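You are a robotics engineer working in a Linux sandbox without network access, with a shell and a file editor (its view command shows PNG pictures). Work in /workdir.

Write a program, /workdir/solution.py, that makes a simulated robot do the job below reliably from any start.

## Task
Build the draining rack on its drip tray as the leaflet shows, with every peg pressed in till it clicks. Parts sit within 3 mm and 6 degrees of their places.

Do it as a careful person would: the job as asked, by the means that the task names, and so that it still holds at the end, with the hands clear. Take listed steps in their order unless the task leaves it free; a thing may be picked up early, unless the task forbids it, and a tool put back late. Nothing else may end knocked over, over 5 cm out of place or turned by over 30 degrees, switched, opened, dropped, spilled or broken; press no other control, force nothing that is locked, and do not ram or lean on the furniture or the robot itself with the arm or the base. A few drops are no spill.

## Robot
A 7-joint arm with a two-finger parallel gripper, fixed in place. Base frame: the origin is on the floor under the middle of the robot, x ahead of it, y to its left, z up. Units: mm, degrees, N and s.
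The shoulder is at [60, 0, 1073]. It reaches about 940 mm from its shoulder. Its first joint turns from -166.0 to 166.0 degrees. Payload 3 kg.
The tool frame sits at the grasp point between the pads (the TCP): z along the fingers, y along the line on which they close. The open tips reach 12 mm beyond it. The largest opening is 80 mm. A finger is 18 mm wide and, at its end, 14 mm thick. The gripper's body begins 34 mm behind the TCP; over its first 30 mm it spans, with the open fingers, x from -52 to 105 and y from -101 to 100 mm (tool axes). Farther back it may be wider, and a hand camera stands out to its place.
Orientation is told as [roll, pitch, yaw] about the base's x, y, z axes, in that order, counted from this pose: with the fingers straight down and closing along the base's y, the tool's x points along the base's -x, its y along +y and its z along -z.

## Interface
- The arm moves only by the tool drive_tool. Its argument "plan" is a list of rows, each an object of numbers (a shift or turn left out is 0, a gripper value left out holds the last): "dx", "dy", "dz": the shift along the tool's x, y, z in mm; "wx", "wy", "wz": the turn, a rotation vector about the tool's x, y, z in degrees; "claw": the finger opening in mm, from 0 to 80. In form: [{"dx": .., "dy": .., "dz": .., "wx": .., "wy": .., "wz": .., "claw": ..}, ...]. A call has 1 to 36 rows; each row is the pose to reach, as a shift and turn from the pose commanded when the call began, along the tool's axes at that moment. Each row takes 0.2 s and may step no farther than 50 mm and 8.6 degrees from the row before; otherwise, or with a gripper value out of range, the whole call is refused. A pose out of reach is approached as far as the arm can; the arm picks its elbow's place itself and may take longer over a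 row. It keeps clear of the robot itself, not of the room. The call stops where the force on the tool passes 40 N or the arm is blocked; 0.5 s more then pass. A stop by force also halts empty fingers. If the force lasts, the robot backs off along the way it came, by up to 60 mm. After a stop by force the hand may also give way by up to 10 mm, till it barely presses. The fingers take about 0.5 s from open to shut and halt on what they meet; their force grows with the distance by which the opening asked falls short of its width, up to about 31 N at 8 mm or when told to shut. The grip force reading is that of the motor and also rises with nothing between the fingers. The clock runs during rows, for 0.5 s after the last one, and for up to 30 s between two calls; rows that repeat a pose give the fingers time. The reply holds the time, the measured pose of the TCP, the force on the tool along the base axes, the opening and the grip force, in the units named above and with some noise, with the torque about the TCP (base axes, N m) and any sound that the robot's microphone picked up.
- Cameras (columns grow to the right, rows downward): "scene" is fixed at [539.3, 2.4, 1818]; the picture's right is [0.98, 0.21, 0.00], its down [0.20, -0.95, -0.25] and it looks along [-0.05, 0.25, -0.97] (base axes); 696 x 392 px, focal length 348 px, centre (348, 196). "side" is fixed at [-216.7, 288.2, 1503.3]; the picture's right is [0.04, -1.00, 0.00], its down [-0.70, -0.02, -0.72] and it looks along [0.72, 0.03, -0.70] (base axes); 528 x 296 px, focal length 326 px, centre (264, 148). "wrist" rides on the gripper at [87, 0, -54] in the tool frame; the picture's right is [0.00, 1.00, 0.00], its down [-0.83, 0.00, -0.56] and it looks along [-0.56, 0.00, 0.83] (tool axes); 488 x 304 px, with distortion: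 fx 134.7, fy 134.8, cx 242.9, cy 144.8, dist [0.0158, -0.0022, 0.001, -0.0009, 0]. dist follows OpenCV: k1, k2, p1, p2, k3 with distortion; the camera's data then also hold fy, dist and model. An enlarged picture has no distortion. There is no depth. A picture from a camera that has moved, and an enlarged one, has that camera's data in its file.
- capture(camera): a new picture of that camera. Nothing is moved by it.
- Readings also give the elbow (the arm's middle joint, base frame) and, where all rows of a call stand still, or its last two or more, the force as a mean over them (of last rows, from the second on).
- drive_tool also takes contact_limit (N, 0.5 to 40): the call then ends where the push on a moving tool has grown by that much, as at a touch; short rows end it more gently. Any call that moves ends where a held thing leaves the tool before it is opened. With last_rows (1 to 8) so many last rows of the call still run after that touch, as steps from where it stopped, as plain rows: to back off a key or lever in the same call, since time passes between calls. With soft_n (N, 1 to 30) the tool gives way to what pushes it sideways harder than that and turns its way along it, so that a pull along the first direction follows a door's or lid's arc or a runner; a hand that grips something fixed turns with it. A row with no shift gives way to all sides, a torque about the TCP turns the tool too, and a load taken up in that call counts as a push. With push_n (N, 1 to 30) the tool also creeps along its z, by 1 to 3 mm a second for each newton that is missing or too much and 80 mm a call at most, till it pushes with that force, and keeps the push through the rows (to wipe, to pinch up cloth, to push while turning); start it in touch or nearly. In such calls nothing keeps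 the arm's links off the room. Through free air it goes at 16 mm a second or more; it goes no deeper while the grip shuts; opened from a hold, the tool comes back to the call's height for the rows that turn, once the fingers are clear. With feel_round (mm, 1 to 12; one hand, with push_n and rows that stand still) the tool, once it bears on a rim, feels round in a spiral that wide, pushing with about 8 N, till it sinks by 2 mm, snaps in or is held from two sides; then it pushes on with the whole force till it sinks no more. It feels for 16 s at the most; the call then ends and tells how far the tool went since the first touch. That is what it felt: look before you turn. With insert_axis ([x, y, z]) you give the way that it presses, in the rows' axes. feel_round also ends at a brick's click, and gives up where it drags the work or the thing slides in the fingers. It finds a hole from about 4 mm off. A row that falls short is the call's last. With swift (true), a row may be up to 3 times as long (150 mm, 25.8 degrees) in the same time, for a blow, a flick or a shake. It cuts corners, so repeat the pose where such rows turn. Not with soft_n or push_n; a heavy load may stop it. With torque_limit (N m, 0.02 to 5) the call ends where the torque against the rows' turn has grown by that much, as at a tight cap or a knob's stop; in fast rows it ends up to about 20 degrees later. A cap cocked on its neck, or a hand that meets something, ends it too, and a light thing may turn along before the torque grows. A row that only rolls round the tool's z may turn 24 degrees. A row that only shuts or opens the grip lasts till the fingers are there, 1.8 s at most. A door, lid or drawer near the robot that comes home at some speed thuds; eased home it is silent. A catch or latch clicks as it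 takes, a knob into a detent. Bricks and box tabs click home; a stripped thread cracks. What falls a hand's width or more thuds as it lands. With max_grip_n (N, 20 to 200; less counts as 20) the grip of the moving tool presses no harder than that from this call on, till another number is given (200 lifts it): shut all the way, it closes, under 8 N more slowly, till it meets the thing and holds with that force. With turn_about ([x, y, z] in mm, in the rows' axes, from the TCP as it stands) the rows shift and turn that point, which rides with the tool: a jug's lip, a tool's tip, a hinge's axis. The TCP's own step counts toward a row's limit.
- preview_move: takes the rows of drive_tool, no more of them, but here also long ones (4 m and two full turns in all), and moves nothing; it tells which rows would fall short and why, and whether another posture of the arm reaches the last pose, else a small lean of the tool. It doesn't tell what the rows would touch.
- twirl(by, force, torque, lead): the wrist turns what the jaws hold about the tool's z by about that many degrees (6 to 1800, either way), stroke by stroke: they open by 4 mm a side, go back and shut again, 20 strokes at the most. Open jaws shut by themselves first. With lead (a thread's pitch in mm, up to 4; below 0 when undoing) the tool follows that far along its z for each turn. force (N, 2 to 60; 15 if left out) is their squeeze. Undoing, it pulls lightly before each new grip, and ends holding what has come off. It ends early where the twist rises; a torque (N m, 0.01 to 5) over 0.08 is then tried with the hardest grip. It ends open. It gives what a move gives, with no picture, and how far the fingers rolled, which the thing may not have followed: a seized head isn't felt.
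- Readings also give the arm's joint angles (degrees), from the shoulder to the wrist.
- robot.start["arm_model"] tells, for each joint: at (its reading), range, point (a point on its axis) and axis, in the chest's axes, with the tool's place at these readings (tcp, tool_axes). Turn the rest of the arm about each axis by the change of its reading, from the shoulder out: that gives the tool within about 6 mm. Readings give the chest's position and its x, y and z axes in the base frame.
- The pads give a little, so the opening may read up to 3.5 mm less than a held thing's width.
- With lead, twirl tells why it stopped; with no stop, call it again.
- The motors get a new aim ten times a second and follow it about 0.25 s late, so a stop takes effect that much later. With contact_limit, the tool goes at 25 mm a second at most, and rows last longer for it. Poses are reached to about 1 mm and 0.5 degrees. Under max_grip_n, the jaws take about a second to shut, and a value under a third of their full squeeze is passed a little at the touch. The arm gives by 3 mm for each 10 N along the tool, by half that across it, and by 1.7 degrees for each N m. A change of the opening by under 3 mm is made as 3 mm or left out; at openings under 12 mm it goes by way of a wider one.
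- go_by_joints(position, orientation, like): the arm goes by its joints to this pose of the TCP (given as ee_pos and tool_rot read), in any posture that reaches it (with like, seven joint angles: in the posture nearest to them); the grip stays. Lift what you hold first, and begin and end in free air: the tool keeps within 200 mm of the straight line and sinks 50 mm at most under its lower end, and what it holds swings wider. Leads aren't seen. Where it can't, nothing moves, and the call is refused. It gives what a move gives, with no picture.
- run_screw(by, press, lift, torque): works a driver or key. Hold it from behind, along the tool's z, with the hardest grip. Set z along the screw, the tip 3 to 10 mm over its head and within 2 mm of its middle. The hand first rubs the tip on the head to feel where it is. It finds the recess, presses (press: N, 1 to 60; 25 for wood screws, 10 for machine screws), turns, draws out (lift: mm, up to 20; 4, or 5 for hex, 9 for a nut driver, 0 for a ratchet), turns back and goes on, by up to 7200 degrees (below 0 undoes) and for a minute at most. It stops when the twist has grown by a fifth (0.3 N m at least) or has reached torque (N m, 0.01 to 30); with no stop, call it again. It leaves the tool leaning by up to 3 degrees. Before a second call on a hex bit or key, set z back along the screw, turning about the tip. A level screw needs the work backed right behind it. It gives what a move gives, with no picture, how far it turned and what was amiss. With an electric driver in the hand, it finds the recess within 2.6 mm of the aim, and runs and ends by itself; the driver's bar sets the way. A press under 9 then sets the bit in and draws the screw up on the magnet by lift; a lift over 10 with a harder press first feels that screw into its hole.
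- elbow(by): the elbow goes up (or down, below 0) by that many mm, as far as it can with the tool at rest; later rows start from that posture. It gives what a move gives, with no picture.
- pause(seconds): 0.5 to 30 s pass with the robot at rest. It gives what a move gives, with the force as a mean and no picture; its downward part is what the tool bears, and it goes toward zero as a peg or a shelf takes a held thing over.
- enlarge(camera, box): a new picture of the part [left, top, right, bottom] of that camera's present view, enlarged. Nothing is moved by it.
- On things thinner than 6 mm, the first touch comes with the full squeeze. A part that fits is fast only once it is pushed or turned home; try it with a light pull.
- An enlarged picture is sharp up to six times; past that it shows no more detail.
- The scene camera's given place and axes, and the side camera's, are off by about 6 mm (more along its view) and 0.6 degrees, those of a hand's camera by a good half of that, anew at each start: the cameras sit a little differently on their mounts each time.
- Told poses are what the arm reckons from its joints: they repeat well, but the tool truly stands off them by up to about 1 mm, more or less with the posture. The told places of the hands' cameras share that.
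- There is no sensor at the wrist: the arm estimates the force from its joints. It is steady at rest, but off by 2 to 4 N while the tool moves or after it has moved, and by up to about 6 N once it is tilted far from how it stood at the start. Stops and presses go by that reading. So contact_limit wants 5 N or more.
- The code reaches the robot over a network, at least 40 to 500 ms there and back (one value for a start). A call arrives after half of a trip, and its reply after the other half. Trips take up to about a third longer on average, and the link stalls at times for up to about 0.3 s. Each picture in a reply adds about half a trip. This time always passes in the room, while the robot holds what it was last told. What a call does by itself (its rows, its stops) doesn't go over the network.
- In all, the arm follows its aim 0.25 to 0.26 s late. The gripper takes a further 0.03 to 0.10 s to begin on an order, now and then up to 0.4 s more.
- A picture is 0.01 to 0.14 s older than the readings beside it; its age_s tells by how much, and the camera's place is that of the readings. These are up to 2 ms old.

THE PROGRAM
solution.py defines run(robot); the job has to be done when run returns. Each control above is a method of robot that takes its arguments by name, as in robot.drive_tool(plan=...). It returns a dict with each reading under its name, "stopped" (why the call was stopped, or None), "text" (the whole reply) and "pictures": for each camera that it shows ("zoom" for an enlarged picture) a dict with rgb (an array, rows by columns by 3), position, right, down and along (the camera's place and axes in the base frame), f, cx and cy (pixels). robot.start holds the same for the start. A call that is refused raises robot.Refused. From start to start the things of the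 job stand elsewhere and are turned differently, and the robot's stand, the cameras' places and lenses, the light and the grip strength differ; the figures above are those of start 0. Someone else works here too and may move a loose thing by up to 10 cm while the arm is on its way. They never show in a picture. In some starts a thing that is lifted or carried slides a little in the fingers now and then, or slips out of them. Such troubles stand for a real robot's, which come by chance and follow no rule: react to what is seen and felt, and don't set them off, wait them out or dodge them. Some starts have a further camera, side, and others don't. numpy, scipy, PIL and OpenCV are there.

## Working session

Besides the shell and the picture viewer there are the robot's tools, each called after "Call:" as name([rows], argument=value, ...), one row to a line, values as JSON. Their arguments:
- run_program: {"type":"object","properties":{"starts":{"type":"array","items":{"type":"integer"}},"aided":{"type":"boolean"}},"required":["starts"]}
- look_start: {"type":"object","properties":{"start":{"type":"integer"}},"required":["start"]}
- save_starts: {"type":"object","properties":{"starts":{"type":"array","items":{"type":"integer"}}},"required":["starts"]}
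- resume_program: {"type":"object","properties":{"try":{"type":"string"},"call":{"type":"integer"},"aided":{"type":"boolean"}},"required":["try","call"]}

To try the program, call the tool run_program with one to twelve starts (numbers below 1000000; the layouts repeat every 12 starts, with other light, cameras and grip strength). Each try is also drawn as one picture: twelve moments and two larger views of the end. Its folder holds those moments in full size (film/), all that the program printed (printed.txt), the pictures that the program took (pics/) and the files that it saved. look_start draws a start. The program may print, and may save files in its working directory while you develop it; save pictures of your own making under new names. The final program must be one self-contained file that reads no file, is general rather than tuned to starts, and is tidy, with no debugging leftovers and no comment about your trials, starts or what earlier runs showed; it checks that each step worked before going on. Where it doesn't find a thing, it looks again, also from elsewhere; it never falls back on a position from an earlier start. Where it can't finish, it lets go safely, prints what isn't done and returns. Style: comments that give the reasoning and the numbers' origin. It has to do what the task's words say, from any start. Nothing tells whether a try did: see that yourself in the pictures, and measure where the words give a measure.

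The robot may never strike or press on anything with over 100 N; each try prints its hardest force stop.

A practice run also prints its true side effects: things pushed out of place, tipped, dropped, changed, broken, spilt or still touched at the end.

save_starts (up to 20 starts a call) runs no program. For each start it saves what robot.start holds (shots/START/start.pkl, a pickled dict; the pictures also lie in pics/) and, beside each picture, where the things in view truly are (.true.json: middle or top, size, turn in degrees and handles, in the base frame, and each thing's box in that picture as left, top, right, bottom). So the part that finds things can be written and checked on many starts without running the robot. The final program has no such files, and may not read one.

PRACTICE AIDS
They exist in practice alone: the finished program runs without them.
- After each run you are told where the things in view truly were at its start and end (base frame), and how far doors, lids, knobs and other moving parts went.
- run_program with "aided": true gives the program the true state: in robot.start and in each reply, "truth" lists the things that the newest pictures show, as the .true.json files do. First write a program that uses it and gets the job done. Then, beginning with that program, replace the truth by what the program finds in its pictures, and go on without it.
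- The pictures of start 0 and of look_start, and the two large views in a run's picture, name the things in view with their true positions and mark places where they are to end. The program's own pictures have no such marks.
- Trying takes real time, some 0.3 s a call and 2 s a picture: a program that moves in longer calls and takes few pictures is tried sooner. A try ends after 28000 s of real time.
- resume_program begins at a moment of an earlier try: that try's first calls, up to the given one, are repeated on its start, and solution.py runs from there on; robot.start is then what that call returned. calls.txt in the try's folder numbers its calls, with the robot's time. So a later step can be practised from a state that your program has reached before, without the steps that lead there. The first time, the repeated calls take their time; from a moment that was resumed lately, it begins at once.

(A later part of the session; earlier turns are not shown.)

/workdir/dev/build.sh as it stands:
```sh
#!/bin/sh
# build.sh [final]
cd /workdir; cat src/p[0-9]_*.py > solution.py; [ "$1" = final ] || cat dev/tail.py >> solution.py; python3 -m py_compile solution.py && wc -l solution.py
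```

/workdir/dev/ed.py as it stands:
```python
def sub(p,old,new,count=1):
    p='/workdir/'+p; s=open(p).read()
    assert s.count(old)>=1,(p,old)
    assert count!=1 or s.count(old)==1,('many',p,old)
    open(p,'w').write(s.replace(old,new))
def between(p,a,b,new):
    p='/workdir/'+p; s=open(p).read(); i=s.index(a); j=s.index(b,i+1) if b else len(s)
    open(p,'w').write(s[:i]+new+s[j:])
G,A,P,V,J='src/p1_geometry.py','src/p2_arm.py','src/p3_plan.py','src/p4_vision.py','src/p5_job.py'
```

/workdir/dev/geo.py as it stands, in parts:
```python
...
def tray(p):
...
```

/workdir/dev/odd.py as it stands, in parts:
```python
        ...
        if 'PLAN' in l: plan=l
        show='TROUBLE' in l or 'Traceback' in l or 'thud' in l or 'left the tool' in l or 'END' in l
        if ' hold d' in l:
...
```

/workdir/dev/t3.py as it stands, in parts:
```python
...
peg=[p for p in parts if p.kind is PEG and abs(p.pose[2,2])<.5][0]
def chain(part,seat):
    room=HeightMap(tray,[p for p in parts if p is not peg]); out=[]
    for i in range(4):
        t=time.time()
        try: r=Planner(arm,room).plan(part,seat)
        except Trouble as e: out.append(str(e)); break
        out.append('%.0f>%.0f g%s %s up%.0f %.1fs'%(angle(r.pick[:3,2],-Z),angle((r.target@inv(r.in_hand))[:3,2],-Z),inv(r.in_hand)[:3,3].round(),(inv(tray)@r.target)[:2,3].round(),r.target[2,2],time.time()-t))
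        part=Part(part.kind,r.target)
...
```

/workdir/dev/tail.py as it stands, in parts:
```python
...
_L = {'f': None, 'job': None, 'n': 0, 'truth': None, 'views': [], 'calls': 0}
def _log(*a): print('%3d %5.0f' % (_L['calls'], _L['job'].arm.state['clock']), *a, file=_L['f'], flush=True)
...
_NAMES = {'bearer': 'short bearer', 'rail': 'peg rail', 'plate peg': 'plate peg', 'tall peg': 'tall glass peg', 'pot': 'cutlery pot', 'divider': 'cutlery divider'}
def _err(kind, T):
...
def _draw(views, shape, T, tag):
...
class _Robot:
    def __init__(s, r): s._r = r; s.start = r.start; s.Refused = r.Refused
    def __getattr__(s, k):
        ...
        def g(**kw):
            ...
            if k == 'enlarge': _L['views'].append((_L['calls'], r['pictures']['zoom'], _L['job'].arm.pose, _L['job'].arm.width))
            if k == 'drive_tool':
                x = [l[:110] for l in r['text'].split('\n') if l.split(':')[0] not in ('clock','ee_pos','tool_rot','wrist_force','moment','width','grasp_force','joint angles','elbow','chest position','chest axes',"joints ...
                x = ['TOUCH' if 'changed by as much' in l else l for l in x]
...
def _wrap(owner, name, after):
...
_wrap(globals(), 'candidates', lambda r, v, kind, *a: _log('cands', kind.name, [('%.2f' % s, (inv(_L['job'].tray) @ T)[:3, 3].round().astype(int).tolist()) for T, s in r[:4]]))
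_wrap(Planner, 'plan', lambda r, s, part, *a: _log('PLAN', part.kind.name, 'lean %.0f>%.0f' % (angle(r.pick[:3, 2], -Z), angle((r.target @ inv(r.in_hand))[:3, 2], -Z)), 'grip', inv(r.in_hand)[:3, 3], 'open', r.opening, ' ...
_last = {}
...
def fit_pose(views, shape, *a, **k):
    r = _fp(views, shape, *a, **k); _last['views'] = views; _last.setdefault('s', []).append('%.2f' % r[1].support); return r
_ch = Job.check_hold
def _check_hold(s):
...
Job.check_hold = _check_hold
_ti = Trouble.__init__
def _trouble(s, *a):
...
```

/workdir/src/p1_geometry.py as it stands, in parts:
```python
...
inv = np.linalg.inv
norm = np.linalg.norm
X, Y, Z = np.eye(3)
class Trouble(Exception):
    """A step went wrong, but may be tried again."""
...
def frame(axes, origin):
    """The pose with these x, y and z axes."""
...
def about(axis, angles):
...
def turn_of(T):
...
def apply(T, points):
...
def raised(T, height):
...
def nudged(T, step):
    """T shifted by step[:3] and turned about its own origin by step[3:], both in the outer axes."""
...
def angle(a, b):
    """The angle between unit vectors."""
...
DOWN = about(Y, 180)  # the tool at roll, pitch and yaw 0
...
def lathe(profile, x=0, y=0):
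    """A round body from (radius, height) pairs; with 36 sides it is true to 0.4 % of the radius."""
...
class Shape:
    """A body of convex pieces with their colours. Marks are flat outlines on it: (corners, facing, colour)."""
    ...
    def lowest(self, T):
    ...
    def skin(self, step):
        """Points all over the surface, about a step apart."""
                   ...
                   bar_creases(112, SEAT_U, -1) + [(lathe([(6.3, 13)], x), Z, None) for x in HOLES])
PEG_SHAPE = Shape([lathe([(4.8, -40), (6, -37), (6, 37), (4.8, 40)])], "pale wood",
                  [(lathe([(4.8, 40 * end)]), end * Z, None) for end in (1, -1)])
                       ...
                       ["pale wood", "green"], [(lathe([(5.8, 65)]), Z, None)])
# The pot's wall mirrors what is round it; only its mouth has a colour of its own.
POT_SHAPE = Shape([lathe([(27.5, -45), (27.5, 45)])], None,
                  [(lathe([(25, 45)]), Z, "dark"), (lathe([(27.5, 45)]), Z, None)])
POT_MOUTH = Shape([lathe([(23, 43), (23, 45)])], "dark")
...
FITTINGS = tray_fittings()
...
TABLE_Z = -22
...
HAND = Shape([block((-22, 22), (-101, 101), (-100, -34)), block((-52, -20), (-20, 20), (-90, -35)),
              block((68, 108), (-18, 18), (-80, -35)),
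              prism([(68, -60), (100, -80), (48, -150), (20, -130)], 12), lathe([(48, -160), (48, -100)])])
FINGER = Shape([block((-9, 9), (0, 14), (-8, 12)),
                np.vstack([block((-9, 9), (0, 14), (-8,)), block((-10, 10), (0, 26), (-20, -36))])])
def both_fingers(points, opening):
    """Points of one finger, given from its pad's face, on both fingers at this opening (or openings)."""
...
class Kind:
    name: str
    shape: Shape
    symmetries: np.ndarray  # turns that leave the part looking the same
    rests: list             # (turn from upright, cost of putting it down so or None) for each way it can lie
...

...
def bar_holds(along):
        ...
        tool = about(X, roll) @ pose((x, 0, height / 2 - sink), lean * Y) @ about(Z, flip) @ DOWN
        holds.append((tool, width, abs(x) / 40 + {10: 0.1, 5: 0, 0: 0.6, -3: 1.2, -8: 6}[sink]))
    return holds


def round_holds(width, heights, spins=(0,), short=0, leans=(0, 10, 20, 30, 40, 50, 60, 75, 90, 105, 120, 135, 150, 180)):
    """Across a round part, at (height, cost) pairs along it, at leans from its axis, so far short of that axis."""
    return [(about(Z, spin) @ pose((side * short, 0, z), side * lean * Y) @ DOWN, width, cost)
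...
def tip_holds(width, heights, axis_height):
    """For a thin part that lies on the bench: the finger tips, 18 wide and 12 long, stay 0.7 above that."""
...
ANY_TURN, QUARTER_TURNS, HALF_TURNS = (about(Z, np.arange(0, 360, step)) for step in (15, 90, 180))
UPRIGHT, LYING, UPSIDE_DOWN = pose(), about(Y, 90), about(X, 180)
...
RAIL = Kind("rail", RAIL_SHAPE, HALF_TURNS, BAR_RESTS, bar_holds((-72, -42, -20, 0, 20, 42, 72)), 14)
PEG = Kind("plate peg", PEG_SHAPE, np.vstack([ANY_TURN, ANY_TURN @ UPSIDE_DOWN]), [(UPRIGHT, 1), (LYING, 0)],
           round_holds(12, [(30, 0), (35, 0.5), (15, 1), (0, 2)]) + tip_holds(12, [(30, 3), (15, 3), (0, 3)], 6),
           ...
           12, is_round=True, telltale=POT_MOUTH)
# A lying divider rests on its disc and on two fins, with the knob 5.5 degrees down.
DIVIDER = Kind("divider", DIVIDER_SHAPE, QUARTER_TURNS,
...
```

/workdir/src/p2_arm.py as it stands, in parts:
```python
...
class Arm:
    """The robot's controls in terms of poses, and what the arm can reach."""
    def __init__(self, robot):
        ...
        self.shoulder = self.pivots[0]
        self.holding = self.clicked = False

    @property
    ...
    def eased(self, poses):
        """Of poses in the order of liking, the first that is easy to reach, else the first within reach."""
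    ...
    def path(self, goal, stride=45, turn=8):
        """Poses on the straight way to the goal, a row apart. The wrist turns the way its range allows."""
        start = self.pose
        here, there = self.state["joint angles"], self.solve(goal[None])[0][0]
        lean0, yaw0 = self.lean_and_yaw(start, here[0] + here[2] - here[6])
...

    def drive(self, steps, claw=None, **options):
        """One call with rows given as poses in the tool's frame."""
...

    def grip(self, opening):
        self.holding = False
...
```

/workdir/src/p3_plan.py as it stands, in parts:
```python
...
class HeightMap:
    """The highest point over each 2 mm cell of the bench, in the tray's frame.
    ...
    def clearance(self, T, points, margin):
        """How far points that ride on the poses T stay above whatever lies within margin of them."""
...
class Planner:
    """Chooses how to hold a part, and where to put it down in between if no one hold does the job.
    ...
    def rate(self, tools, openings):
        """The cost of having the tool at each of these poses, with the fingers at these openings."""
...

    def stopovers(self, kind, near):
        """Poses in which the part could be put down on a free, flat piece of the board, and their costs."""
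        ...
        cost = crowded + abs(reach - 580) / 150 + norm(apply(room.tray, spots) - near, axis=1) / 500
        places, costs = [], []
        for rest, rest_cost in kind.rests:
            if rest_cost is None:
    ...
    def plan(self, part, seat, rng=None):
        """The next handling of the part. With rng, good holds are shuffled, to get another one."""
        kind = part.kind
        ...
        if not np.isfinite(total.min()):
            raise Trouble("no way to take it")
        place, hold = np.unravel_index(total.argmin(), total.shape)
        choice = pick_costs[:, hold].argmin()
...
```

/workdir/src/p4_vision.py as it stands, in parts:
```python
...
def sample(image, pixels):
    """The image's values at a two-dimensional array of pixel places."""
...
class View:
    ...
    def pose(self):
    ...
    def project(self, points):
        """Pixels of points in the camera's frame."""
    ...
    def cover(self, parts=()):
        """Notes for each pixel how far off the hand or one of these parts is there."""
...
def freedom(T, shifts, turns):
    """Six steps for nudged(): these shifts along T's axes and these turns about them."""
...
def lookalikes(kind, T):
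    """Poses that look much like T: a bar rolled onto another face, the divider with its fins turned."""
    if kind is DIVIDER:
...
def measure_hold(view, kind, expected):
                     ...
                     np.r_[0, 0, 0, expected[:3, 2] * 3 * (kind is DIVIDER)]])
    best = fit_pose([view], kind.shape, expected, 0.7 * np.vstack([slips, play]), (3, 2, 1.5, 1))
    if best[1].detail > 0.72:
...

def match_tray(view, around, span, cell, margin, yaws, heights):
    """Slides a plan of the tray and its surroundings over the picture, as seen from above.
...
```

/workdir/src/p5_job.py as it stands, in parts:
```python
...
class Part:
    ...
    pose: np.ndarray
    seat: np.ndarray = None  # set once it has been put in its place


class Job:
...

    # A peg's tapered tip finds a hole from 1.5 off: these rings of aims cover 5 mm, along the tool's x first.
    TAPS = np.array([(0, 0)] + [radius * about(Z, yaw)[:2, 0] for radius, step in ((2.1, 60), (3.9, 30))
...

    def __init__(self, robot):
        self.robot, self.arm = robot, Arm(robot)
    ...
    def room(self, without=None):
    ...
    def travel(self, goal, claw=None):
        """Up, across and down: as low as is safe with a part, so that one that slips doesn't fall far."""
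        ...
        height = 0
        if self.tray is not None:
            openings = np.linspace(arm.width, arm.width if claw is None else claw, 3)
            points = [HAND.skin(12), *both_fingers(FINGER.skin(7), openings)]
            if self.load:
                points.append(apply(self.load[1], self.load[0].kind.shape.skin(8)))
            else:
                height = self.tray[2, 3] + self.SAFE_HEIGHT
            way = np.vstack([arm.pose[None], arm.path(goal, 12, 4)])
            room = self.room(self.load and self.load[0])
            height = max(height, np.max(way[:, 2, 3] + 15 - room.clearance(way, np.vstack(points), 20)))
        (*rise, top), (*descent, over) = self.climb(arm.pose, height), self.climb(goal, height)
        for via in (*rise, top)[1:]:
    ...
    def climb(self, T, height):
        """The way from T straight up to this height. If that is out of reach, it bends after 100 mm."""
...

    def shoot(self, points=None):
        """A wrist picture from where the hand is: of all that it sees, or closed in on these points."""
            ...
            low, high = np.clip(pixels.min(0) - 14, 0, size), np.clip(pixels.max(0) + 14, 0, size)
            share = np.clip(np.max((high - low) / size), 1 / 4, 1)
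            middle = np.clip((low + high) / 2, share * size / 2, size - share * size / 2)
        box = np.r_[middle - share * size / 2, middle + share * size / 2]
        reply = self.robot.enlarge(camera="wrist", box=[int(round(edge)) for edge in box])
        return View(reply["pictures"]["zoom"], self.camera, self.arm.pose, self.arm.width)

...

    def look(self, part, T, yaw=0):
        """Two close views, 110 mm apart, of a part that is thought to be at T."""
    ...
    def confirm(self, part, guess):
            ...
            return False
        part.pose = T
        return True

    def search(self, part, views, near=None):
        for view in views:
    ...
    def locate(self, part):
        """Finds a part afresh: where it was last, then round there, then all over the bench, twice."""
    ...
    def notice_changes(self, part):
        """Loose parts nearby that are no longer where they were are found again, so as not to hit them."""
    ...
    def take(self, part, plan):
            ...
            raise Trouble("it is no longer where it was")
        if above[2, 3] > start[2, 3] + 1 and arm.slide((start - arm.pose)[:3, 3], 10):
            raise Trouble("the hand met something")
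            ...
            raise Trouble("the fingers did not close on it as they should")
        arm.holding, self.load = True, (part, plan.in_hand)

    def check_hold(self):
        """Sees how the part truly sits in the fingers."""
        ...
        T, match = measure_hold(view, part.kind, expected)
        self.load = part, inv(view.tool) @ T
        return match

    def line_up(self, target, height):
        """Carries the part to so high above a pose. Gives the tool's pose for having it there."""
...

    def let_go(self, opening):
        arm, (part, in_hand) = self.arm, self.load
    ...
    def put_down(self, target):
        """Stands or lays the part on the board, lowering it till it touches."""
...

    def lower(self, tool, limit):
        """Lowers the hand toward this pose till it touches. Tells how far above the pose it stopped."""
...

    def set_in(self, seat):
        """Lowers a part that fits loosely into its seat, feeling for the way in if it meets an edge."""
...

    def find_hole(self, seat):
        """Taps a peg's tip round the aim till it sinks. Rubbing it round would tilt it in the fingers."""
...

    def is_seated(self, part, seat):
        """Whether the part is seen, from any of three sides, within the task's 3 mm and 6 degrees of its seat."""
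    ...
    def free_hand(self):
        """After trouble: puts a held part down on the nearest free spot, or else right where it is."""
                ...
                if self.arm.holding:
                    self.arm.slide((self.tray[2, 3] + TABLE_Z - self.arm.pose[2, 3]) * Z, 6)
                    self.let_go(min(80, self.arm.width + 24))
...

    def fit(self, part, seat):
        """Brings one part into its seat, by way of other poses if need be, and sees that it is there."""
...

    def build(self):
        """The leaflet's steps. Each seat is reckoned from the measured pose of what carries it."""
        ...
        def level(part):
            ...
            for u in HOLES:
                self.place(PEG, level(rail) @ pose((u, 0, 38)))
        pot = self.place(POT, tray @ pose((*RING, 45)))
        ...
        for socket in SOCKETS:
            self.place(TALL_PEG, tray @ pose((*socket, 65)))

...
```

View /workdir/dev/a.png

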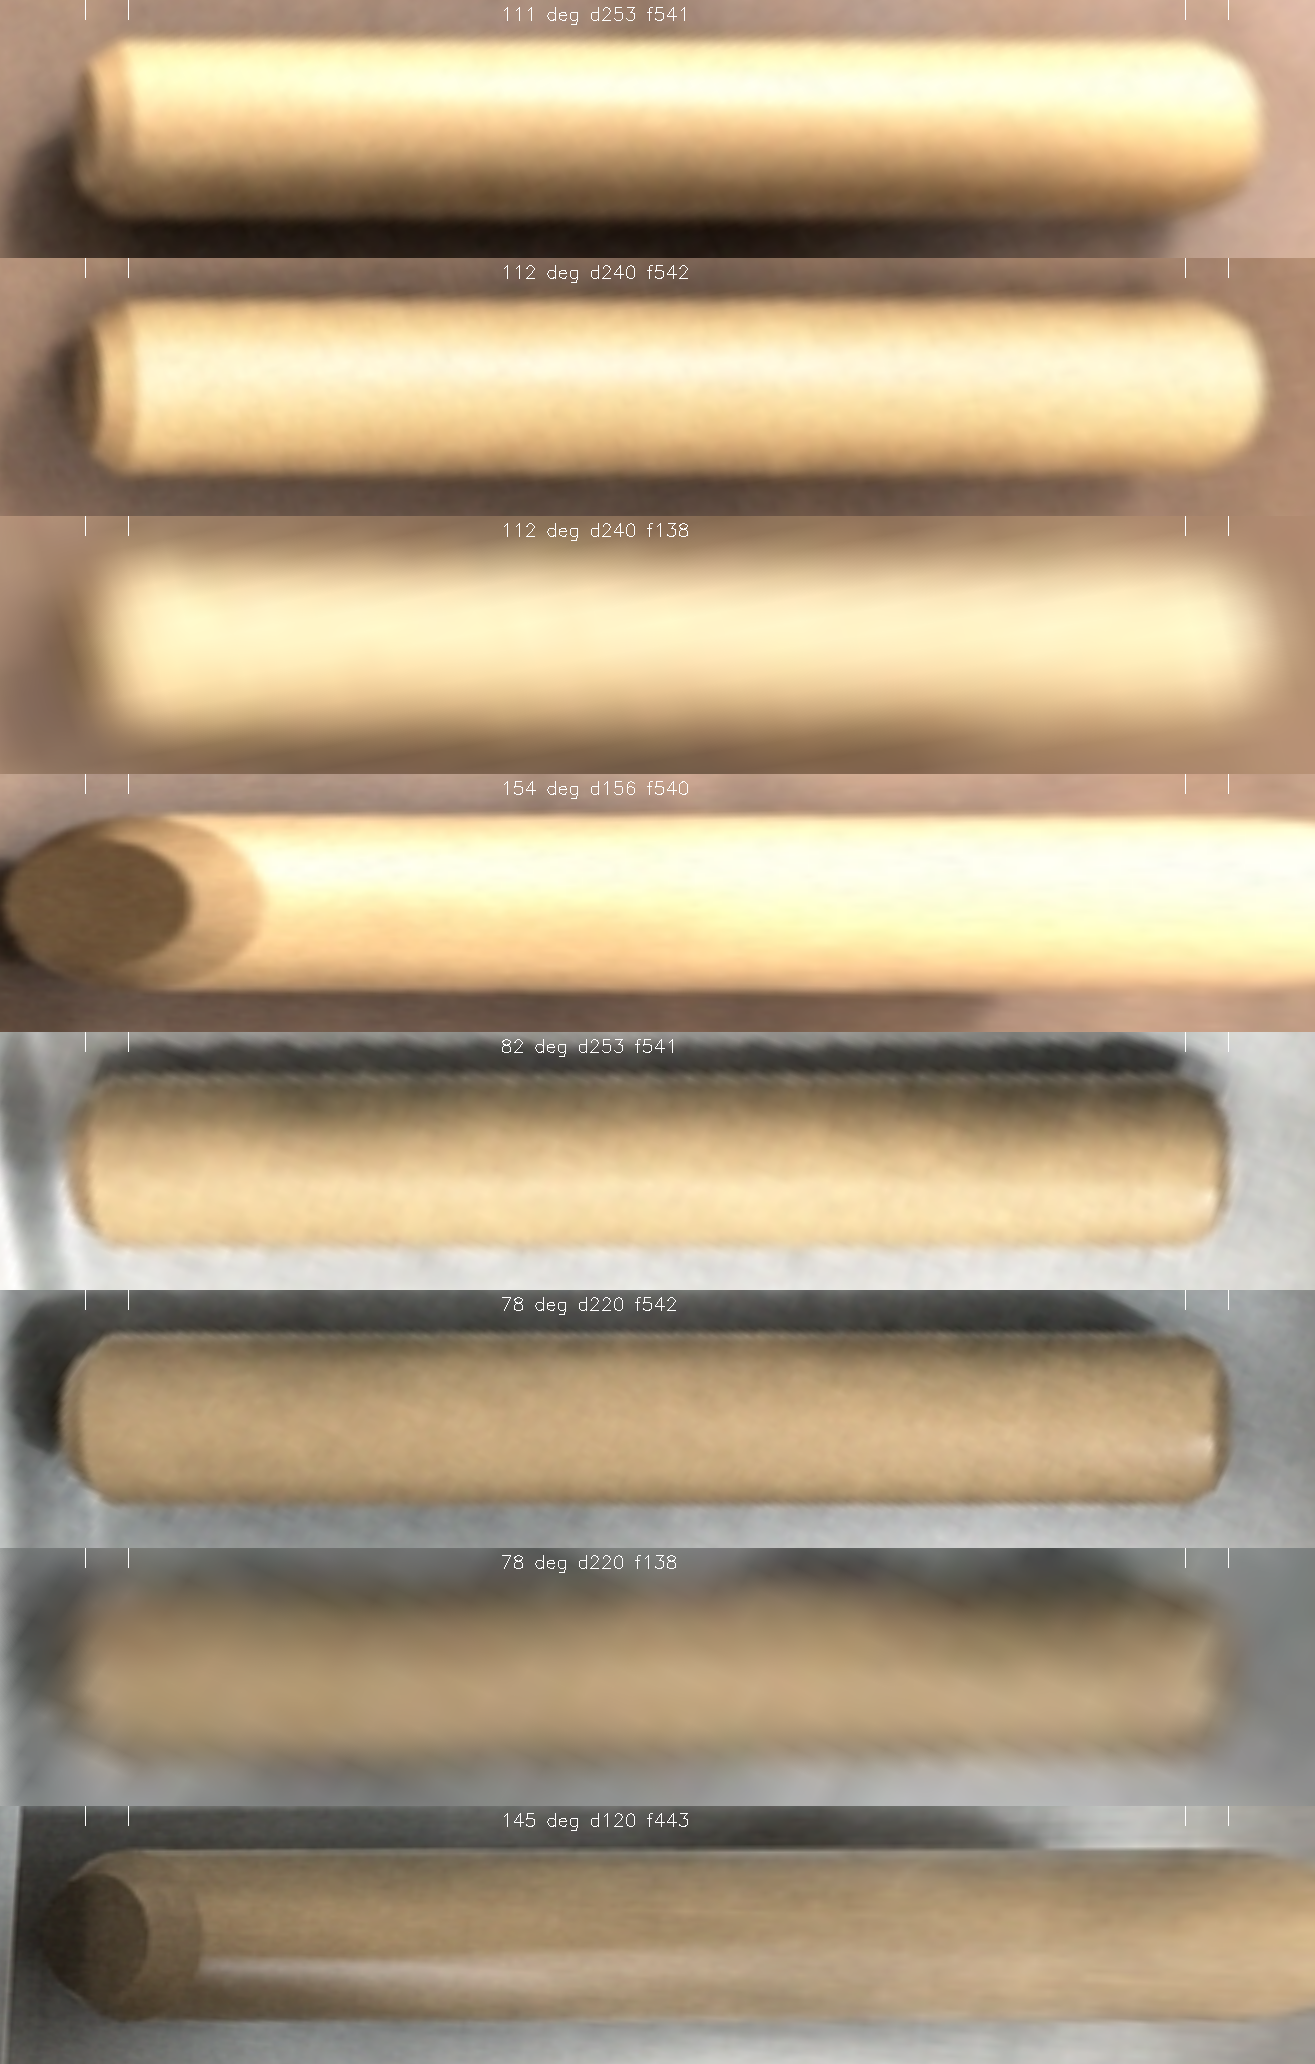

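```bash
cd /workdir/dev
python3 - <<'E'
from ed import *
# ---- arm
sub(A,"""        self.holding = self.clicked = False
""","""        self.aim = self.pose  # the commanded pose, from which rows count
        self.holding = self.clicked = False
""")
sub(A,"        start = self.pose\n","        start = self.aim\n")
between(A,"    def drive(self","    def grip(self",'''    def listen(self, reply):
        heard = [line for line in reply["text"].splitlines() if line.startswith("heard")]
        self.clicked |= any(word in line for line in heard for word in ("snap", "click"))
        return reply

    def drive(self, steps, claw=None, **options):
        """One call with rows given as poses in the tool's frame."""
        rows = [dict(zip(("dx", "dy", "dz", "wx", "wy", "wz"), map(float, (*step[:3, 3], *turn_of(step)))))
                for step in steps]
        if claw is not None:
            rows = [dict(row, claw=float(claw)) for row in rows]
        self.state = self.listen(self.robot.drive_tool(plan=rows, **options))
        way, self.aim = self.aim[:3, :3] @ steps[-1][:3, 3], self.aim @ steps[-1]
        lag = np.r_[(self.pose - self.aim)[:3, 3], turn_of(self.pose @ inv(self.aim))]
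        if self.state["stopped"] and "contact_limit" in options:  # the command stays on its line
            self.aim = pose(way * (lag[:3] @ way) / (way @ way)) @ self.aim
        elif self.state["stopped"] or "push_n" in options:
            self.aim = self.pose
        elif abs(self.push) < 6 and not self.touching:
            # The arm moves in steps of about 1 mm and 0.5 degrees, so chasing a small lag only rocks it.
            self.aim = nudged(self.aim, lag * (1 if norm(lag) > 3 else 0.2))
        if self.holding and self.width < 6:  # the thinnest part is 12 wide
            self.holding = False
            raise Trouble("it slipped out of the fingers")

    def go(self, goal, claw=None):
        """Goes straight through free air; a held part is spared jolts."""
        poses = self.path(goal, 30, 6) if self.holding else self.path(goal)
        # 20 rows turn by less than 180 degrees, so their rotation vectors can't be mistaken.
        for part in np.array_split(poses, -(-len(poses) // 20)):
            self.drive(inv(self.aim) @ part, claw)
            if self.state["stopped"] or norm((self.pose - part[-1])[:3, 3]) > 40:
                raise Trouble("the arm did not get there")

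    def settle(self, goal):
        """Goes to a pose that has to be met as well as the arm can."""
        for _ in range(4):
            self.go(goal)
            left = inv(self.pose) @ goal
            if norm(left[:3, 3]) < 1.3 and norm(turn_of(left)) < 0.8:
                return
        if norm(left[:3, 3]) > 2.5 or norm(turn_of(left)) > 2:
            raise Trouble("the arm did not get there")

    def slide(self, shift, limit=None, stride=10):
        """A slow straight move, which ends at a touch of limit N. Tells whether it touched."""
        rows = min(36, int(norm(shift) / stride) + 1)
        steps = np.linspace(0, 1, rows + 1)[1:, None] * (self.aim[:3, :3].T @ shift)
        self.drive(pose(steps), **({"contact_limit": limit} if limit else {}))
        return bool(self.state["stopped"])

''')
sub(A,"elif abs(self.push) < 6 and not self.touching:","elif abs(self.push) < 6:")
# ---- shapes
between(G,"PEG_SHAPE = Shape(","# The pot's wall",'''# A peg only clicks with its foot down. The foot has a sharp chamfer; a plate peg's top is rounded.
FOOT = [(4.3, -40), (6, -37.7)]
PEG_SHAPE = Shape([lathe(FOOT + [(6, 37.6), (5.5, 39.1), (4, 40)])], "pale wood",
                  [(lathe([(4.5, 40 * end)]), end * Z, None) for end in (1, -1)])
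TALL_PEG_SHAPE = Shape([lathe([(r, z - 25) for r, z in FOOT] + [(6, 40)]),
                        lathe([(6, 40), (8.5, 44), (8.5, 58), (5.8, 65)])],
                       ["pale wood", "green"], [(lathe([(5.8, 65)]), Z, None)])
''')
sub(G,"{10: 0.1, 5: 0, 0: 0.6, -3: 1.2, -8: 6}","{10: 0, 5: 0.4, 0: 0.9, -3: 1.4, -8: 6}")
between(G,'PEG = Kind("plate peg"','# A lying divider','''# Deep holds cost least: they keep a part that slides a little.
PEG = Kind("plate peg", PEG_SHAPE, ANY_TURN, [(UPRIGHT, 3), (LYING, 0), (UPSIDE_DOWN, None)],
           round_holds(12, [(12, 0), (20, 1), (30, 2), (0, 2), (-20, 2)])
           + tip_holds(12, [(z, 3) for z in (30, 15, 0, -15, -30)], 6), 15, clicks=True, is_round=True)
TALL_PEG = Kind("tall peg", TALL_PEG_SHAPE, ANY_TURN, [(UPRIGHT, 3), (about(Y, 88.8), 0)],
                round_holds(17, [(46, 0), (52, 0.5)]) + round_holds(12, [(20, 1)])
                + tip_holds(17, [(50, 2)], 8.5) + tip_holds(12, [(15, 3), (-20, 3)], 7),
                19, clicks=True, is_round=True)
POT = Kind("pot", POT_SHAPE, ANY_TURN, [(UPRIGHT, 0), (LYING, 2), (UPSIDE_DOWN, None)],
           round_holds(55, [(20, 0), (28, 0.3), (36, 0.7), (0, 1), (-30, 2)]) + round_holds(55, [(36, 1.5)], short=5)
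           + round_holds(55, [(36, 1), (39, 2)], short=3, leans=(35, 45, 55)), 12, is_round=True, telltale=POT_MOUTH)
''')
sub(G,"""def round_holds(width, heights, spins=(0,), short=0, leans=(0, 10, 20, 30, 40, 50, 60, 75, 90, 105, 120, 135, 150, 180)):
""","""def round_holds(width, heights, spins=(0,), short=0, leans=(*range(0, 60, 10), *range(60, 181, 15))):
""")
sub(G,"symmetries: np.ndarray  # turns that leave the part looking the same","symmetries: np.ndarray  # turns that leave the part the same")
# ---- vision
between(V,"    best = fit_pose([view], kind.shape, expected, 0.7","def match_tray",'''    down = -(x[2] * slips[0] + z[2] * slips[1])

    def best_of(starts, freedom):
        fits = [fit_pose([view], kind.shape, nudged(expected, start), np.vstack([freedom, play]), (3, 2, 1.5, 1))
                for start in starts]
        scores = [match.detail - 0.05 * start.any() - norm(turn_of(T @ inv(expected))) / 100
                  for start, (T, match) in zip(starts, fits)]
        return max(scores), fits[np.argmax(scores)]

    # Sliding straight down is by far the likeliest. One picture can be read in several ways, so a
    # part that has also turned must fit clearly better.
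    score, best = best_of(np.outer(range(0, 28, 3), down), np.vstack([0.5 * slips, 0.7 * down]))
    if score < 0.65:
        others = np.array(list(itertools.product((-4, 0, 4), (-5, 0, 5, 10, 15), (-12, -6, 0, 6, 12))))
        other_score, other = best_of(others @ slips, 2 * slips)
        if other_score > score + 0.1:
            return other
    return best


def measure_miss(view, kind, held, seat, carrier):
    """For a peg that stands on the rim of its hole: its pose, and its seat, as one and the same picture shows them.

    The touch tells the foot's height, which a picture from one side can't.
    """
    foot, rim = (apply(T, np.array([[0, 0, kind.shape.lowest(UPRIGHT)]]))[0] for T in (held, raised(seat, kind.entry)))
    ray = foot - view.pose[:3, 3]
    held = pose(ray * (rim[2] - 0.5 - foot[2]) / ray[2]) @ held
    tilts = [np.r_[np.cross(np.radians(axis), held[:3, 3] - foot), axis] for axis in (X, Y)]
    held, _ = fit_pose([view], kind.shape, held, np.vstack([np.diag((1.5, 1.5, 0.2, 0, 0, 0)), tilts]), (2.5, 1.5, 1))
    shape, T = carrier
    seen, match = fit_pose([view], shape, T, np.diag((1.0, 1, 0, 0, 0, 0.3)), (2.5, 1.5, 1))
    return held, seen @ inv(T) @ seat if match.support > 0.5 else seat


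def crispness(view, T):
    """How sharply the shading steps across the end of a plate peg at T that points to the camera."""
    eye = (inv(T) @ view.pose)[:3, 3]
    radii, heights = np.transpose([(1.5, -40), *FOOT, (6, -35)])
    along = np.linspace(0, 3, 61)
    radii, heights = (np.interp(along, range(4), values) for values in (radii, heights * -np.sign(eye[2])))
    turns = np.arctan2(eye[1], eye[0]) + np.radians(np.arange(-52, 53, 3))[:, None]
    points = np.stack(np.broadcast_arrays(radii * np.cos(turns), radii * np.sin(turns), heights), -1)
    shade = np.log(sample(view.rgb, view.project(apply(inv(view.pose) @ T, points))).mean(2) + 10)
    slopes = np.diff(shade.reshape(5, 7, -1).mean(1))
    return norm(slopes - gaussian_filter1d(slopes, 5, axis=1)) / (norm(slopes) + 0.03)


''')
sub(V,'''    """Poses that look much like T: a bar rolled onto another face, the divider with its fins turned."""''','''    """Poses that look much like T: a bar rolled onto another face, the divider with its fins turned."""''')
# ---- job
sub(J,"""    seat: np.ndarray = None  # set once it has been put in its place
""","""    seat: np.ndarray = None  # set once it has been put in its place
    strayed: bool = False    # it fell or was moved, so a peg may have changed ends
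""")
between(J,"    # A peg's tapered tip","    def __init__(self, robot)","")
sub(J,"""        reply = self.robot.enlarge(camera="wrist", box=[int(round(edge)) for edge in box])
""","""        reply = self.arm.listen(self.robot.enlarge(camera="wrist", box=[int(round(edge)) for edge in box]))
""")
sub(J,"share = np.clip(np.max((high - low) / size), 1 / 4, 1)","share = np.clip(np.max((high - low) / size), 1 / zoom, 1)")
sub(J,"def shoot(self, points=None):","def shoot(self, points=None, zoom=4):")
sub(J,"way = np.vstack([arm.pose[None], arm.path(goal, 12, 4)])","way = np.vstack([arm.aim[None], arm.path(goal, 12, 4)])")
sub(J,"self.climb(arm.pose, height)","self.climb(arm.aim, height)")
sub(J,"""        part.pose = T
        return True

    def search""","""        known = part.pose is not None and norm((T - part.pose)[:3, 3]) < 25 and angle(T[:3, 2], part.pose[:3, 2]) < 45
        part.pose = T
        if part.kind is PEG and not known:
            self.tell_ends(part)
        return True

    def tell_ends(self, peg):
        \"\"\"Looks at both ends of a peg that has fallen, from 45 degrees above: the crisper one is its foot.\"\"\"
        peg.strayed = True
        if abs(peg.pose[2, 2]) > 0.9:  # one that still stands is taken to be the right way up
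            peg.pose = peg.pose @ UPSIDE_DOWN if peg.pose[2, 2] < 0 else peg.pose
            return
        axis, scores = peg.pose[:3, 2], []
        bearing = self.arm.bearing(peg.pose[:3, 3])
        yaw = (np.degrees(np.arctan2(axis[1], axis[0])) - bearing) % 180 - 90  # the hand's length along the peg
        for end in (-1, 1):
            eye = peg.pose[:3, 3] + 140 * end * axis * (1, 1, 0)
            above = pose(eye + 55 * Z, (bearing + yaw) * Z) @ pose(60 * X) @ DOWN
            self.travel(self.arm.eased(self.over_all(pose(np.outer(self.DETOURS, about(Z, bearing)[:3, 0])) @ above, 80)), 80)
            view = self.shoot(apply(peg.pose, 40 * end * Z[None]), zoom=6)
            view.cover(self.others(peg))
            T, match = fit_pose([view], PEG.shape, peg.pose, freedom(peg.pose, (0.7, 0.7, 0.7), (0.5, 0.5, 0)), (2, 1))
            scores.append(crispness(view, T))
        if scores[1] > scores[0]:
            peg.pose = peg.pose @ UPSIDE_DOWN

    def search""")
between(J,"        if self.tray is not None:\n            hand = np.vstack","    def look(self",'''        if self.tray is not None:
            poses = self.over_all(raised(poses, np.maximum(self.tray[2, 3] + self.SAFE_HEIGHT - poses[:, 2, 3], 0)), claw)
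        self.travel(self.arm.eased(poses), claw)

    def over_all(self, poses, opening):
        """The poses, raised where need be so that the hand stays 30 mm clear of all that is known."""
        hand = np.vstack([HAND.skin(12), both_fingers(FINGER.skin(7), opening)])
        return raised(poses, np.maximum(30 - self.room().clearance(poses, hand, 30), 0))

''')
sub(J,"arm.slide((start - arm.pose)[:3, 3], 10):","arm.slide((start - arm.aim)[:3, 3], 10):")
sub(J,"""        arm.holding, self.load = True, (part, plan.in_hand)
""","""        offset = (inv(arm.pose) @ plan.pick)[:3, 3] * (1, 0, 1)  # across the pads it has been centred
        arm.holding, self.load = True, (part, pose(offset) @ plan.in_hand)
""")
sub(J,"""        self.load = part, inv(view.tool) @ T
        return match
""","""        self.load = part, inv(view.tool) @ T
        return view
""")
between(J,"    def line_up(self","    def let_go(self",'''    def tool_for(self, target):
        """The tool's pose for having the held part at the target."""
        part, in_hand = self.load
        tool = target @ inv(in_hand)
        if np.isinf(Planner(self.arm, self.room(part)).rate(raised(tool, 2)[None], np.array([self.arm.width + 6]))[0]):
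            raise Trouble("it has slid too far in the fingers")
        return tool

    def line_up(self, target, height):
        """Carries the part to so high above a pose. Gives the tool's pose for having it there."""
        self.arm.slide(25 * Z)  # slowly out of whatever it stands in; the holder is 20 deep
        self.travel(raised(target @ inv(self.load[1]), height + 20))
        self.check_hold()
        tool = self.tool_for(target)
        if norm(turn_of(tool @ inv(self.arm.pose))) > 5:
            self.travel(raised(tool, height + 20))
        self.arm.settle(raised(tool, height))
        return tool

''')
between(J,"    def lower(self","    def set_in(self",'''    def lower(self, tool, limit, stride=5):
        """Lowers the hand toward this pose till it touches. Tells how far above the pose it stopped."""
        self.arm.slide((tool[2, 3] - 4 - self.arm.aim[2, 3]) * Z, limit, stride)
        return self.arm.pose[2, 3] - tool[2, 3]

''')
between(J,"    def find_hole(self","    def is_seated(self",'''    def find_hole(self, seat, carrier):
        """Lowers a peg into its hole, where it meets resistance 5 mm short of its seat.

        Its chamfer finds the hole from 1.5 off. Feeling round would tilt it in the fingers, so after a
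        miss the aim is put right by a picture. carrier is the shape and pose of what has the hole.
        """
        arm, part = self.arm, self.load[0]
        entry = part.kind.entry
        tool = self.line_up(seat, entry + 4)
        for attempt in range(8):
            # A stop comes 0.25 s late: at 1.5 mm a row, that adds only 6 N.
            proud = self.lower(tool, 10, stride=1.5)
            if proud > entry - 6:
                view = self.check_hold()
                proud = (arm.pose @ self.load[1] - seat)[2, 3]
            if proud < 2.5 and part.kind is PEG and part.strayed and not arm.clicked:
                self.load = part, self.load[1] @ UPSIDE_DOWN
                raise Trouble("it met no catch, so it is upside down")
            if proud < entry - 6:
                return
            held, aim = measure_miss(view, part.kind, arm.pose @ self.load[1], seat, carrier)
            self.load = part, inv(arm.pose) @ held
            arm.slide(4 * Z)
            scatter = self.rng.normal(0, 0.25 * max(0, attempt - 1), 3) * (1, 1, 0)
            tool = self.tool_for(pose(scatter) @ aim)
            arm.settle(raised(tool, entry + 4))
        raise Trouble("its hole was not found")

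    def press_in(self, seat, carrier):
        """Puts the held peg in its hole and presses it home. Tells whether the hold was fit for pressing."""
        arm, (part, in_hand) = self.arm, self.load
        foot = apply(inv(seat) @ part.pose, np.array([[0, 0, part.kind.shape.lowest(UPRIGHT)]]))[0]
        proud = foot[2] - part.kind.shape.lowest(UPRIGHT)
        if norm(foot[:2]) < 4 and proud < part.kind.entry - 3:
            arm.go(raised(seat, max(proud, 5)) @ inv(in_hand))  # it stands in its hole already, maybe askew
        else:
            self.find_hole(seat, carrier)
        straight = angle(arm.pose[:3, 2], -Z) < Planner.PRESS_LEAN
        # It clicks at about 15 N. Steps of 3 mm add 10 N at most, and push straighter than push_n does.
        for _ in range(10 * straight):
            if arm.clicked or arm.push > 24:
                break
            arm.slide(-3 * Z)
        self.let_go(arm.width + Planner.RELEASE)
        if straight and not arm.clicked:
            raise Trouble("it did not click")

''')
sub(J,"self.arm.slide((self.tray[2, 3] + TABLE_Z - self.arm.pose[2, 3]) * Z, 6)","self.arm.slide((self.tray[2, 3] + TABLE_Z - self.arm.pose[2, 3]) * Z, 6, stride=2)")
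between(J,"    def fit(self, part, seat)","    def build(self)",'''    def make_way(self, part, seat):
        """Puts aside a loose part that keeps the hand from this one."""
        loose = [other for other in self.others(part) if other.seat is None]
        for other in sorted(loose, key=lambda other: norm((other.pose - part.pose)[:3, 3]))[:4]:
            rest = [third for third in self.others(part) if third is not other]
            if Planner(self.arm, HeightMap(self.tray, rest)).plan(part, seat) is None:
                continue
            self.locate(other)
            planner = Planner(self.arm, self.room(other))
            stops, costs = planner.stopovers(other.kind, self.tray[:3, 3], avoid=part.pose[:3, 3])
            plan = planner.plan(other, stops[costs.argmin()]) if len(stops) else None
            if plan:
                self.take(other, plan)
                return self.put_down(plan.target)
        raise Trouble("there is no way to take it")

    def fit(self, part, seat, carrier):
        """Brings one part into its seat, by way of other poses if need be, and makes sure that it is there."""
        failures = 0
        for _ in range(14):
            try:
                self.locate(part)
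                self.notice_changes(part)
                plan = Planner(self.arm, self.room(part)).plan(part, seat, self.rng if failures > 1 else None)
                if plan is None:
                    self.make_way(part, seat)
                    continue
                self.take(part, plan)
                if not plan.final:
                    self.put_down(plan.target)
                    continue
                self.arm.clicked = False
                if part.kind.clicks:
                    self.press_in(plan.target, carrier)
                    if not self.arm.clicked:
                        continue
                    part.pose = plan.target
                else:
                    self.set_in(plan.target)
                    if not self.is_seated(part, plan.target):
                        raise Trouble("it is not seen in its place")
                part.seat = plan.target
                return
            except Trouble as trouble:
                print(f"{part.kind.name}: {trouble}")
                self.free_hand()
                failures += 1
                if failures == 6:
                    break
        raise Trouble(f"a {part.kind.name} could not be fitted")

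    def place(self, kind, seat, carrier=None):
        """Fits the next part of a kind: upright ones first, which leaves room to turn the others over."""
        loose = [part for part in self.parts if part.kind is kind and part.seat is None]
        part = min(loose, key=lambda part: part.pose[2, 2] < 0.9)
        self.fit(part, seat, carrier)
        return part

''')
sub(J,"self.place(PEG, level(rail) @ pose((u, 0, 38)))","self.place(PEG, level(rail) @ pose((u, 0, 38)), (RAIL.shape, level(rail)))")
sub(J,"self.place(TALL_PEG, tray @ pose((*socket, 65)))","self.place(TALL_PEG, tray @ pose((*socket, 65)), (FITTINGS, tray))")
sub(P,'''            raise Trouble("no way to take it")
''','''            return None
''')
sub(P,'"""The next handling of the part. With rng, good holds are shuffled, to get another one."""','"""The next handling of the part, or None. With rng, good holds are shuffled, to get another one."""')
sub(P,"def stopovers(self, kind, near):","def stopovers(self, kind, near, avoid=None):")
sub(P,"""        places, costs = [], []
""","""        if avoid is not None:
            cost += 5 * (norm(apply(room.tray, spots) - avoid, axis=1) < 300)
        places, costs = [], []
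""")
# ---- tail
T='dev/tail.py'
between(T,"_ch = Job.check_hold","_ti = Trouble",'''_wrap(globals(), 'measure_hold', lambda r, *a: _last.update(m=r[1]))
_ch = Job.check_hold
def _check_hold(s):
    before = s.load[1]; _last['s'] = []; v = _ch(s); m = _last['m']; part, now = s.load; T = s.arm.pose @ now
    _L['rec'].append(dict(what='hold', calls=[v.call], kind=part.kind.name, guess=s.arm.pose @ before, truth=[t for t in _L['truth'] or [] if t['name'] == _NAMES[part.kind.name]]))
    _log('  hold', 'd', (now - before)[:3, 3], turn_of(now @ inv(before)), 's%.2f d%.2f fits%d' % (m.support, m.detail, len(_last['s']) - 9), 'n', m.length, 'w', s.arm.width, _err(part.kind, T), 'EXP' + _err(part.kind, s.arm.pose @ before)[3:], _draw(_last['views'], part.kind.shape, T, 'hold')); return v
Job.check_hold = _check_hold
_wrap(globals(), 'measure_miss', lambda r, v, kind, held, seat, c: _log('  MISS foot-hole', (r[0] @ (0, 0, kind.shape.lowest(UPRIGHT), 1) - r[1] @ (0, 0, kind.shape.lowest(UPRIGHT), 1))[:3], 'tilt %.1f' % angle(r[0][:3, 2], Z), 'seat d', (r[1] - seat)[:3, 3], _err(kind, r[0]), _draw([v], kind.shape, r[0], 'miss')))
def _crisp(r, v, T):
    _L['rec'].append(dict(what='end', calls=[v.call], guess=T)); _log('  END? %.2f' % r, _draw([v], PEG.shape, T, 'end'))
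_wrap(globals(), 'crispness', _crisp)
''')
sub(T,"_wrap(Planner, 'plan', lambda r, s, part, *a: _log(","_wrap(Planner, 'plan', lambda r, s, part, *a: _log('PLAN none') if r is None else _log(")
sub(T,"""            if k == 'drive_tool':
                x = [""","""            if k == 'drive_tool':
                x = [""")
sub(T,"'truth','mean force')]","'truth','mean force','stops so far')]")
E
sed -i "s/'END' in l/'END real' in l or 'MISS' in l or 'END?' in l or 'PLAN none' in l/" odd.py
sed -i 's/try: r=Planner(arm,room).plan(part,seat)/r=Planner(arm,room).plan(part,seat)/; s/except Trouble as e: out.append(str(e)); break/if r is None: out.append("no way"); break/' t3.py t_plan.py; cat t_plan.py; python3 t3.py
```

```text
from lib import *
for n in map(int,sys.argv[1:]):
    arm=Arm(FakeRobot(n)); tray=true_tray(n)
    parts=[types.SimpleNamespace(kind=KIND[t['name']],pose=true_pose(t)) for t in truths(n) if 'plate' not in t['name']]
    parts+=[types.SimpleNamespace(kind=PEG,pose=tray@pose((u,v,33))) for v in HOLDER_PLATE_V for u in HOLDER_U]
    seats=[(BEARER,pose((u,0,13),90*Z)) for u in (92,-92)]+[(RAIL,pose((0,v,25))) for v in (42.5,-42.5)]+[(PEG,pose((u,v,63))) for v in (42.5,-42.5) for u in HOLES]+[(POT,pose((*RING,45))),(DIVIDER,pose((*RING,56)))]+[(TALL_PEG,pose((*s,67))) for s in SOCKETS]
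    done=[]; out=[]
    for kind,seat in seats:
        part=[p for p in parts if p.kind is kind and not any(p is d for d in done)][0]; done.append(part)
        for k in range(5):
            t=time.time()
            try: pl=Planner(arm,HeightMap(tray,[p for p in parts if p is not part])).plan(part,tray@seat)
            except Trouble as e: out.append(kind.name+' FAIL'); part.pose=tray@seat; break
            put=pl.target@inv(pl.in_hand)
            out.append('%s %.0f>%.0f g%s%s'%(kind.name[:4],angle(pl.pick[:3,2],-Z),angle(put[:3,2],-Z),inv(pl.in_hand)[:3,3].round().astype(int).tolist(),'' if pl.final else ' VIA%s up%s %.1fs'%((inv(tray)@pl.target)[:2,3].round(),pl.target[2,:3].round(),time.time()-t)))
            part.pose=pl.target
            if pl.final: break
    print(n,' | '.join(out).replace(', ',','))
plate peg 29>60 g[ 5. -8. 30.] [ 21. -42.] up1 1.2s
plate peg 30>60 g[ 5. -8. 30.] [ 21. -42.] up1 1.1s
plate peg 30>60 g[ 5. -8. 30.] [ 21. -42.] up1 1.1s
plate peg 30>60 g[ 5. -8. 30.] [ 21. -42.] up1 1.1s
plate peg 30>60 g[ 5. -8. 30.] [ 21. -42.] up1 1.1s
plate peg no way
plate peg 30>60 g[ 2. -9. 15.] [ 21. -42.] up1 1.2s
tall peg 29>60 g[ 5. -5. 50.] [150. -55.] up1 1.2s
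tall peg 29>60 g[ 5. -5. 50.] [150. -55.] up1 1.1s
tall peg 29>60 g[ 5. -5. 50.] [150. -55.] up1 1.2s
pot 40>50 g[-0. -0. 28.] [-255.   -5.] up1 1.4s | 0>0 g[ 0.  0. 20.] [173.  45.] up1 0.9s
pot 40>50 g[-0. -0. 28.] [-255.   -5.] up1 1.3s | 0>0 g[ 0.  0. 20.] [173.  45.] up1 0.8s
pot 50>40 g[-0.  0. 28.] [173.  45.] up1 1.2s
pot 45>45 g[  0.  -0. -30.] [-255.   -5.] up0 1.3s | 50>40 g[-0.  0. 28.] [173.  45.] up1 0.7s
bearer no way
plate peg 30>60 g[ 7.  7. 30.] [21. 42.] up1 1.1s
plate peg 30>60 g[ 7.  7. 30.] [21. 42.] up1 1.1s
plate peg 30>60 g[ 7.  7. 30.] [21. 42.] up1 1.1s
plate peg 30>60 g[ 7.  7. 30.] [21. 42.] up1 1.0s
plate peg no way
plate peg no way
plate peg 0>0 g[-7.  0. -0.] [-225.   10.] up0 1.0s | 30>60 g[ 7.  7. 30.] [21. 42.] up1 0.6s
plate peg no way
```

```bash
cd /workdir/dev; python3 - <<'E'
from ed import *
sub('dev/t_plan.py',"""            try: pl=Planner(arm,HeightMap(tray,[p for p in parts if p is not part])).plan(part,tray@seat)
            except Trouble as e: out""","""            pl=Planner(arm,HeightMap(tray,[p for p in parts if p is not part])).plan(part,tray@seat)
            if pl is None: out""")
sub('dev/t_plan.py',"inv(pl.in_hand)[:3,3].round().astype(int).tolist()","int(inv(pl.in_hand)[2,3].round())")
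E
(python3 t_plan.py 0 2 4 > /tmp/a.txt &  python3 t_plan.py 5 10 > /tmp/b.txt; wait); cat /tmp/a.txt /tmp/b.txt; ./build.sh
```

```text
0 bear 0>0 g3 | bear 0>0 g8 | rail 0>0 g3 | rail 0>0 g0 VIA[-345.  -50.] up[0. 1. 0.] 1.9s | rail 30>60 g0 VIA[-345.  -50.] up[-1.  0.  0.] 2.0s | rail 60>30 g13 | plat 10>10 g20 | plat 0>0 g12 | plat 0>0 g12 | plat 0>0 g12 | plat 0>0 g12 | plat 0>0 g12 | plat 10>10 g12 | plat 20>20 g12 | pot 0>0 g20 | divi 0>0 g47 | tall 0>0 g46 | tall 10>10 g46
2 bear 0>0 g3 | bear 0>0 g8 | rail 0>0 g3 | rail 0>0 g3 | plat 0>0 g12 | plat 0>0 g12 | plat 0>0 g12 | plat 0>0 g12 | plat 0>0 g12 | plat 0>0 g12 | plat 20>20 g12 | plat 10>10 g12 | pot 45>45 g36 | divi 0>0 g47 | tall 10>10 g46 | tall 10>10 g46
4 bear 0>0 g3 | bear 0>0 g8 | rail 0>0 g3 | rail 0>0 g3 | plat 0>0 g12 | plat 0>0 g12 | plat 0>0 g12 | plat 0>0 g12 | plat 0>0 g12 | plat 0>0 g12 | plat 0>0 g12 | plat 0>0 g12 | pot 35>35 g36 | divi 10>10 g47 VIA[ 420. -140.] up[0. 0. 1.] 1.6s | divi 0>0 g47 | tall 10>10 g46 | tall 20>20 g46
5 bear 0>0 g3 | bear 0>0 g8 | rail 0>0 g3 | rail 0>0 g16 | plat 0>0 g12 | plat 0>0 g12 | plat 0>0 g12 | plat 0>0 g12 | plat 0>0 g12 | plat 0>0 g12 | plat 0>0 g12 | plat 0>0 g12 | pot 0>0 g20 | divi 10>10 g47 VIA[ 420. -110.] up[-1.  1. -0.] 1.5s | divi 56>40 g47 VIA[ 420. -125.] up[0. 0. 1.] 1.4s | divi 0>0 g47 | tall 0>0 g46 | tall 0>0 g46
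10 bear 0>0 g3 | bear 0>0 g8 | rail 0>0 g3 | rail 0>0 g3 | plat 0>0 g12 | plat 0>0 g12 | plat 0>0 g12 | plat 0>0 g12 | plat 0>0 g12 | plat 0>0 g12 | plat 10>10 g12 | plat 10>10 g12 | pot 0>0 g20 | divi 0>0 g47 | tall 0>0 g46 | tall 0>0 g46
1750 solution.py
```

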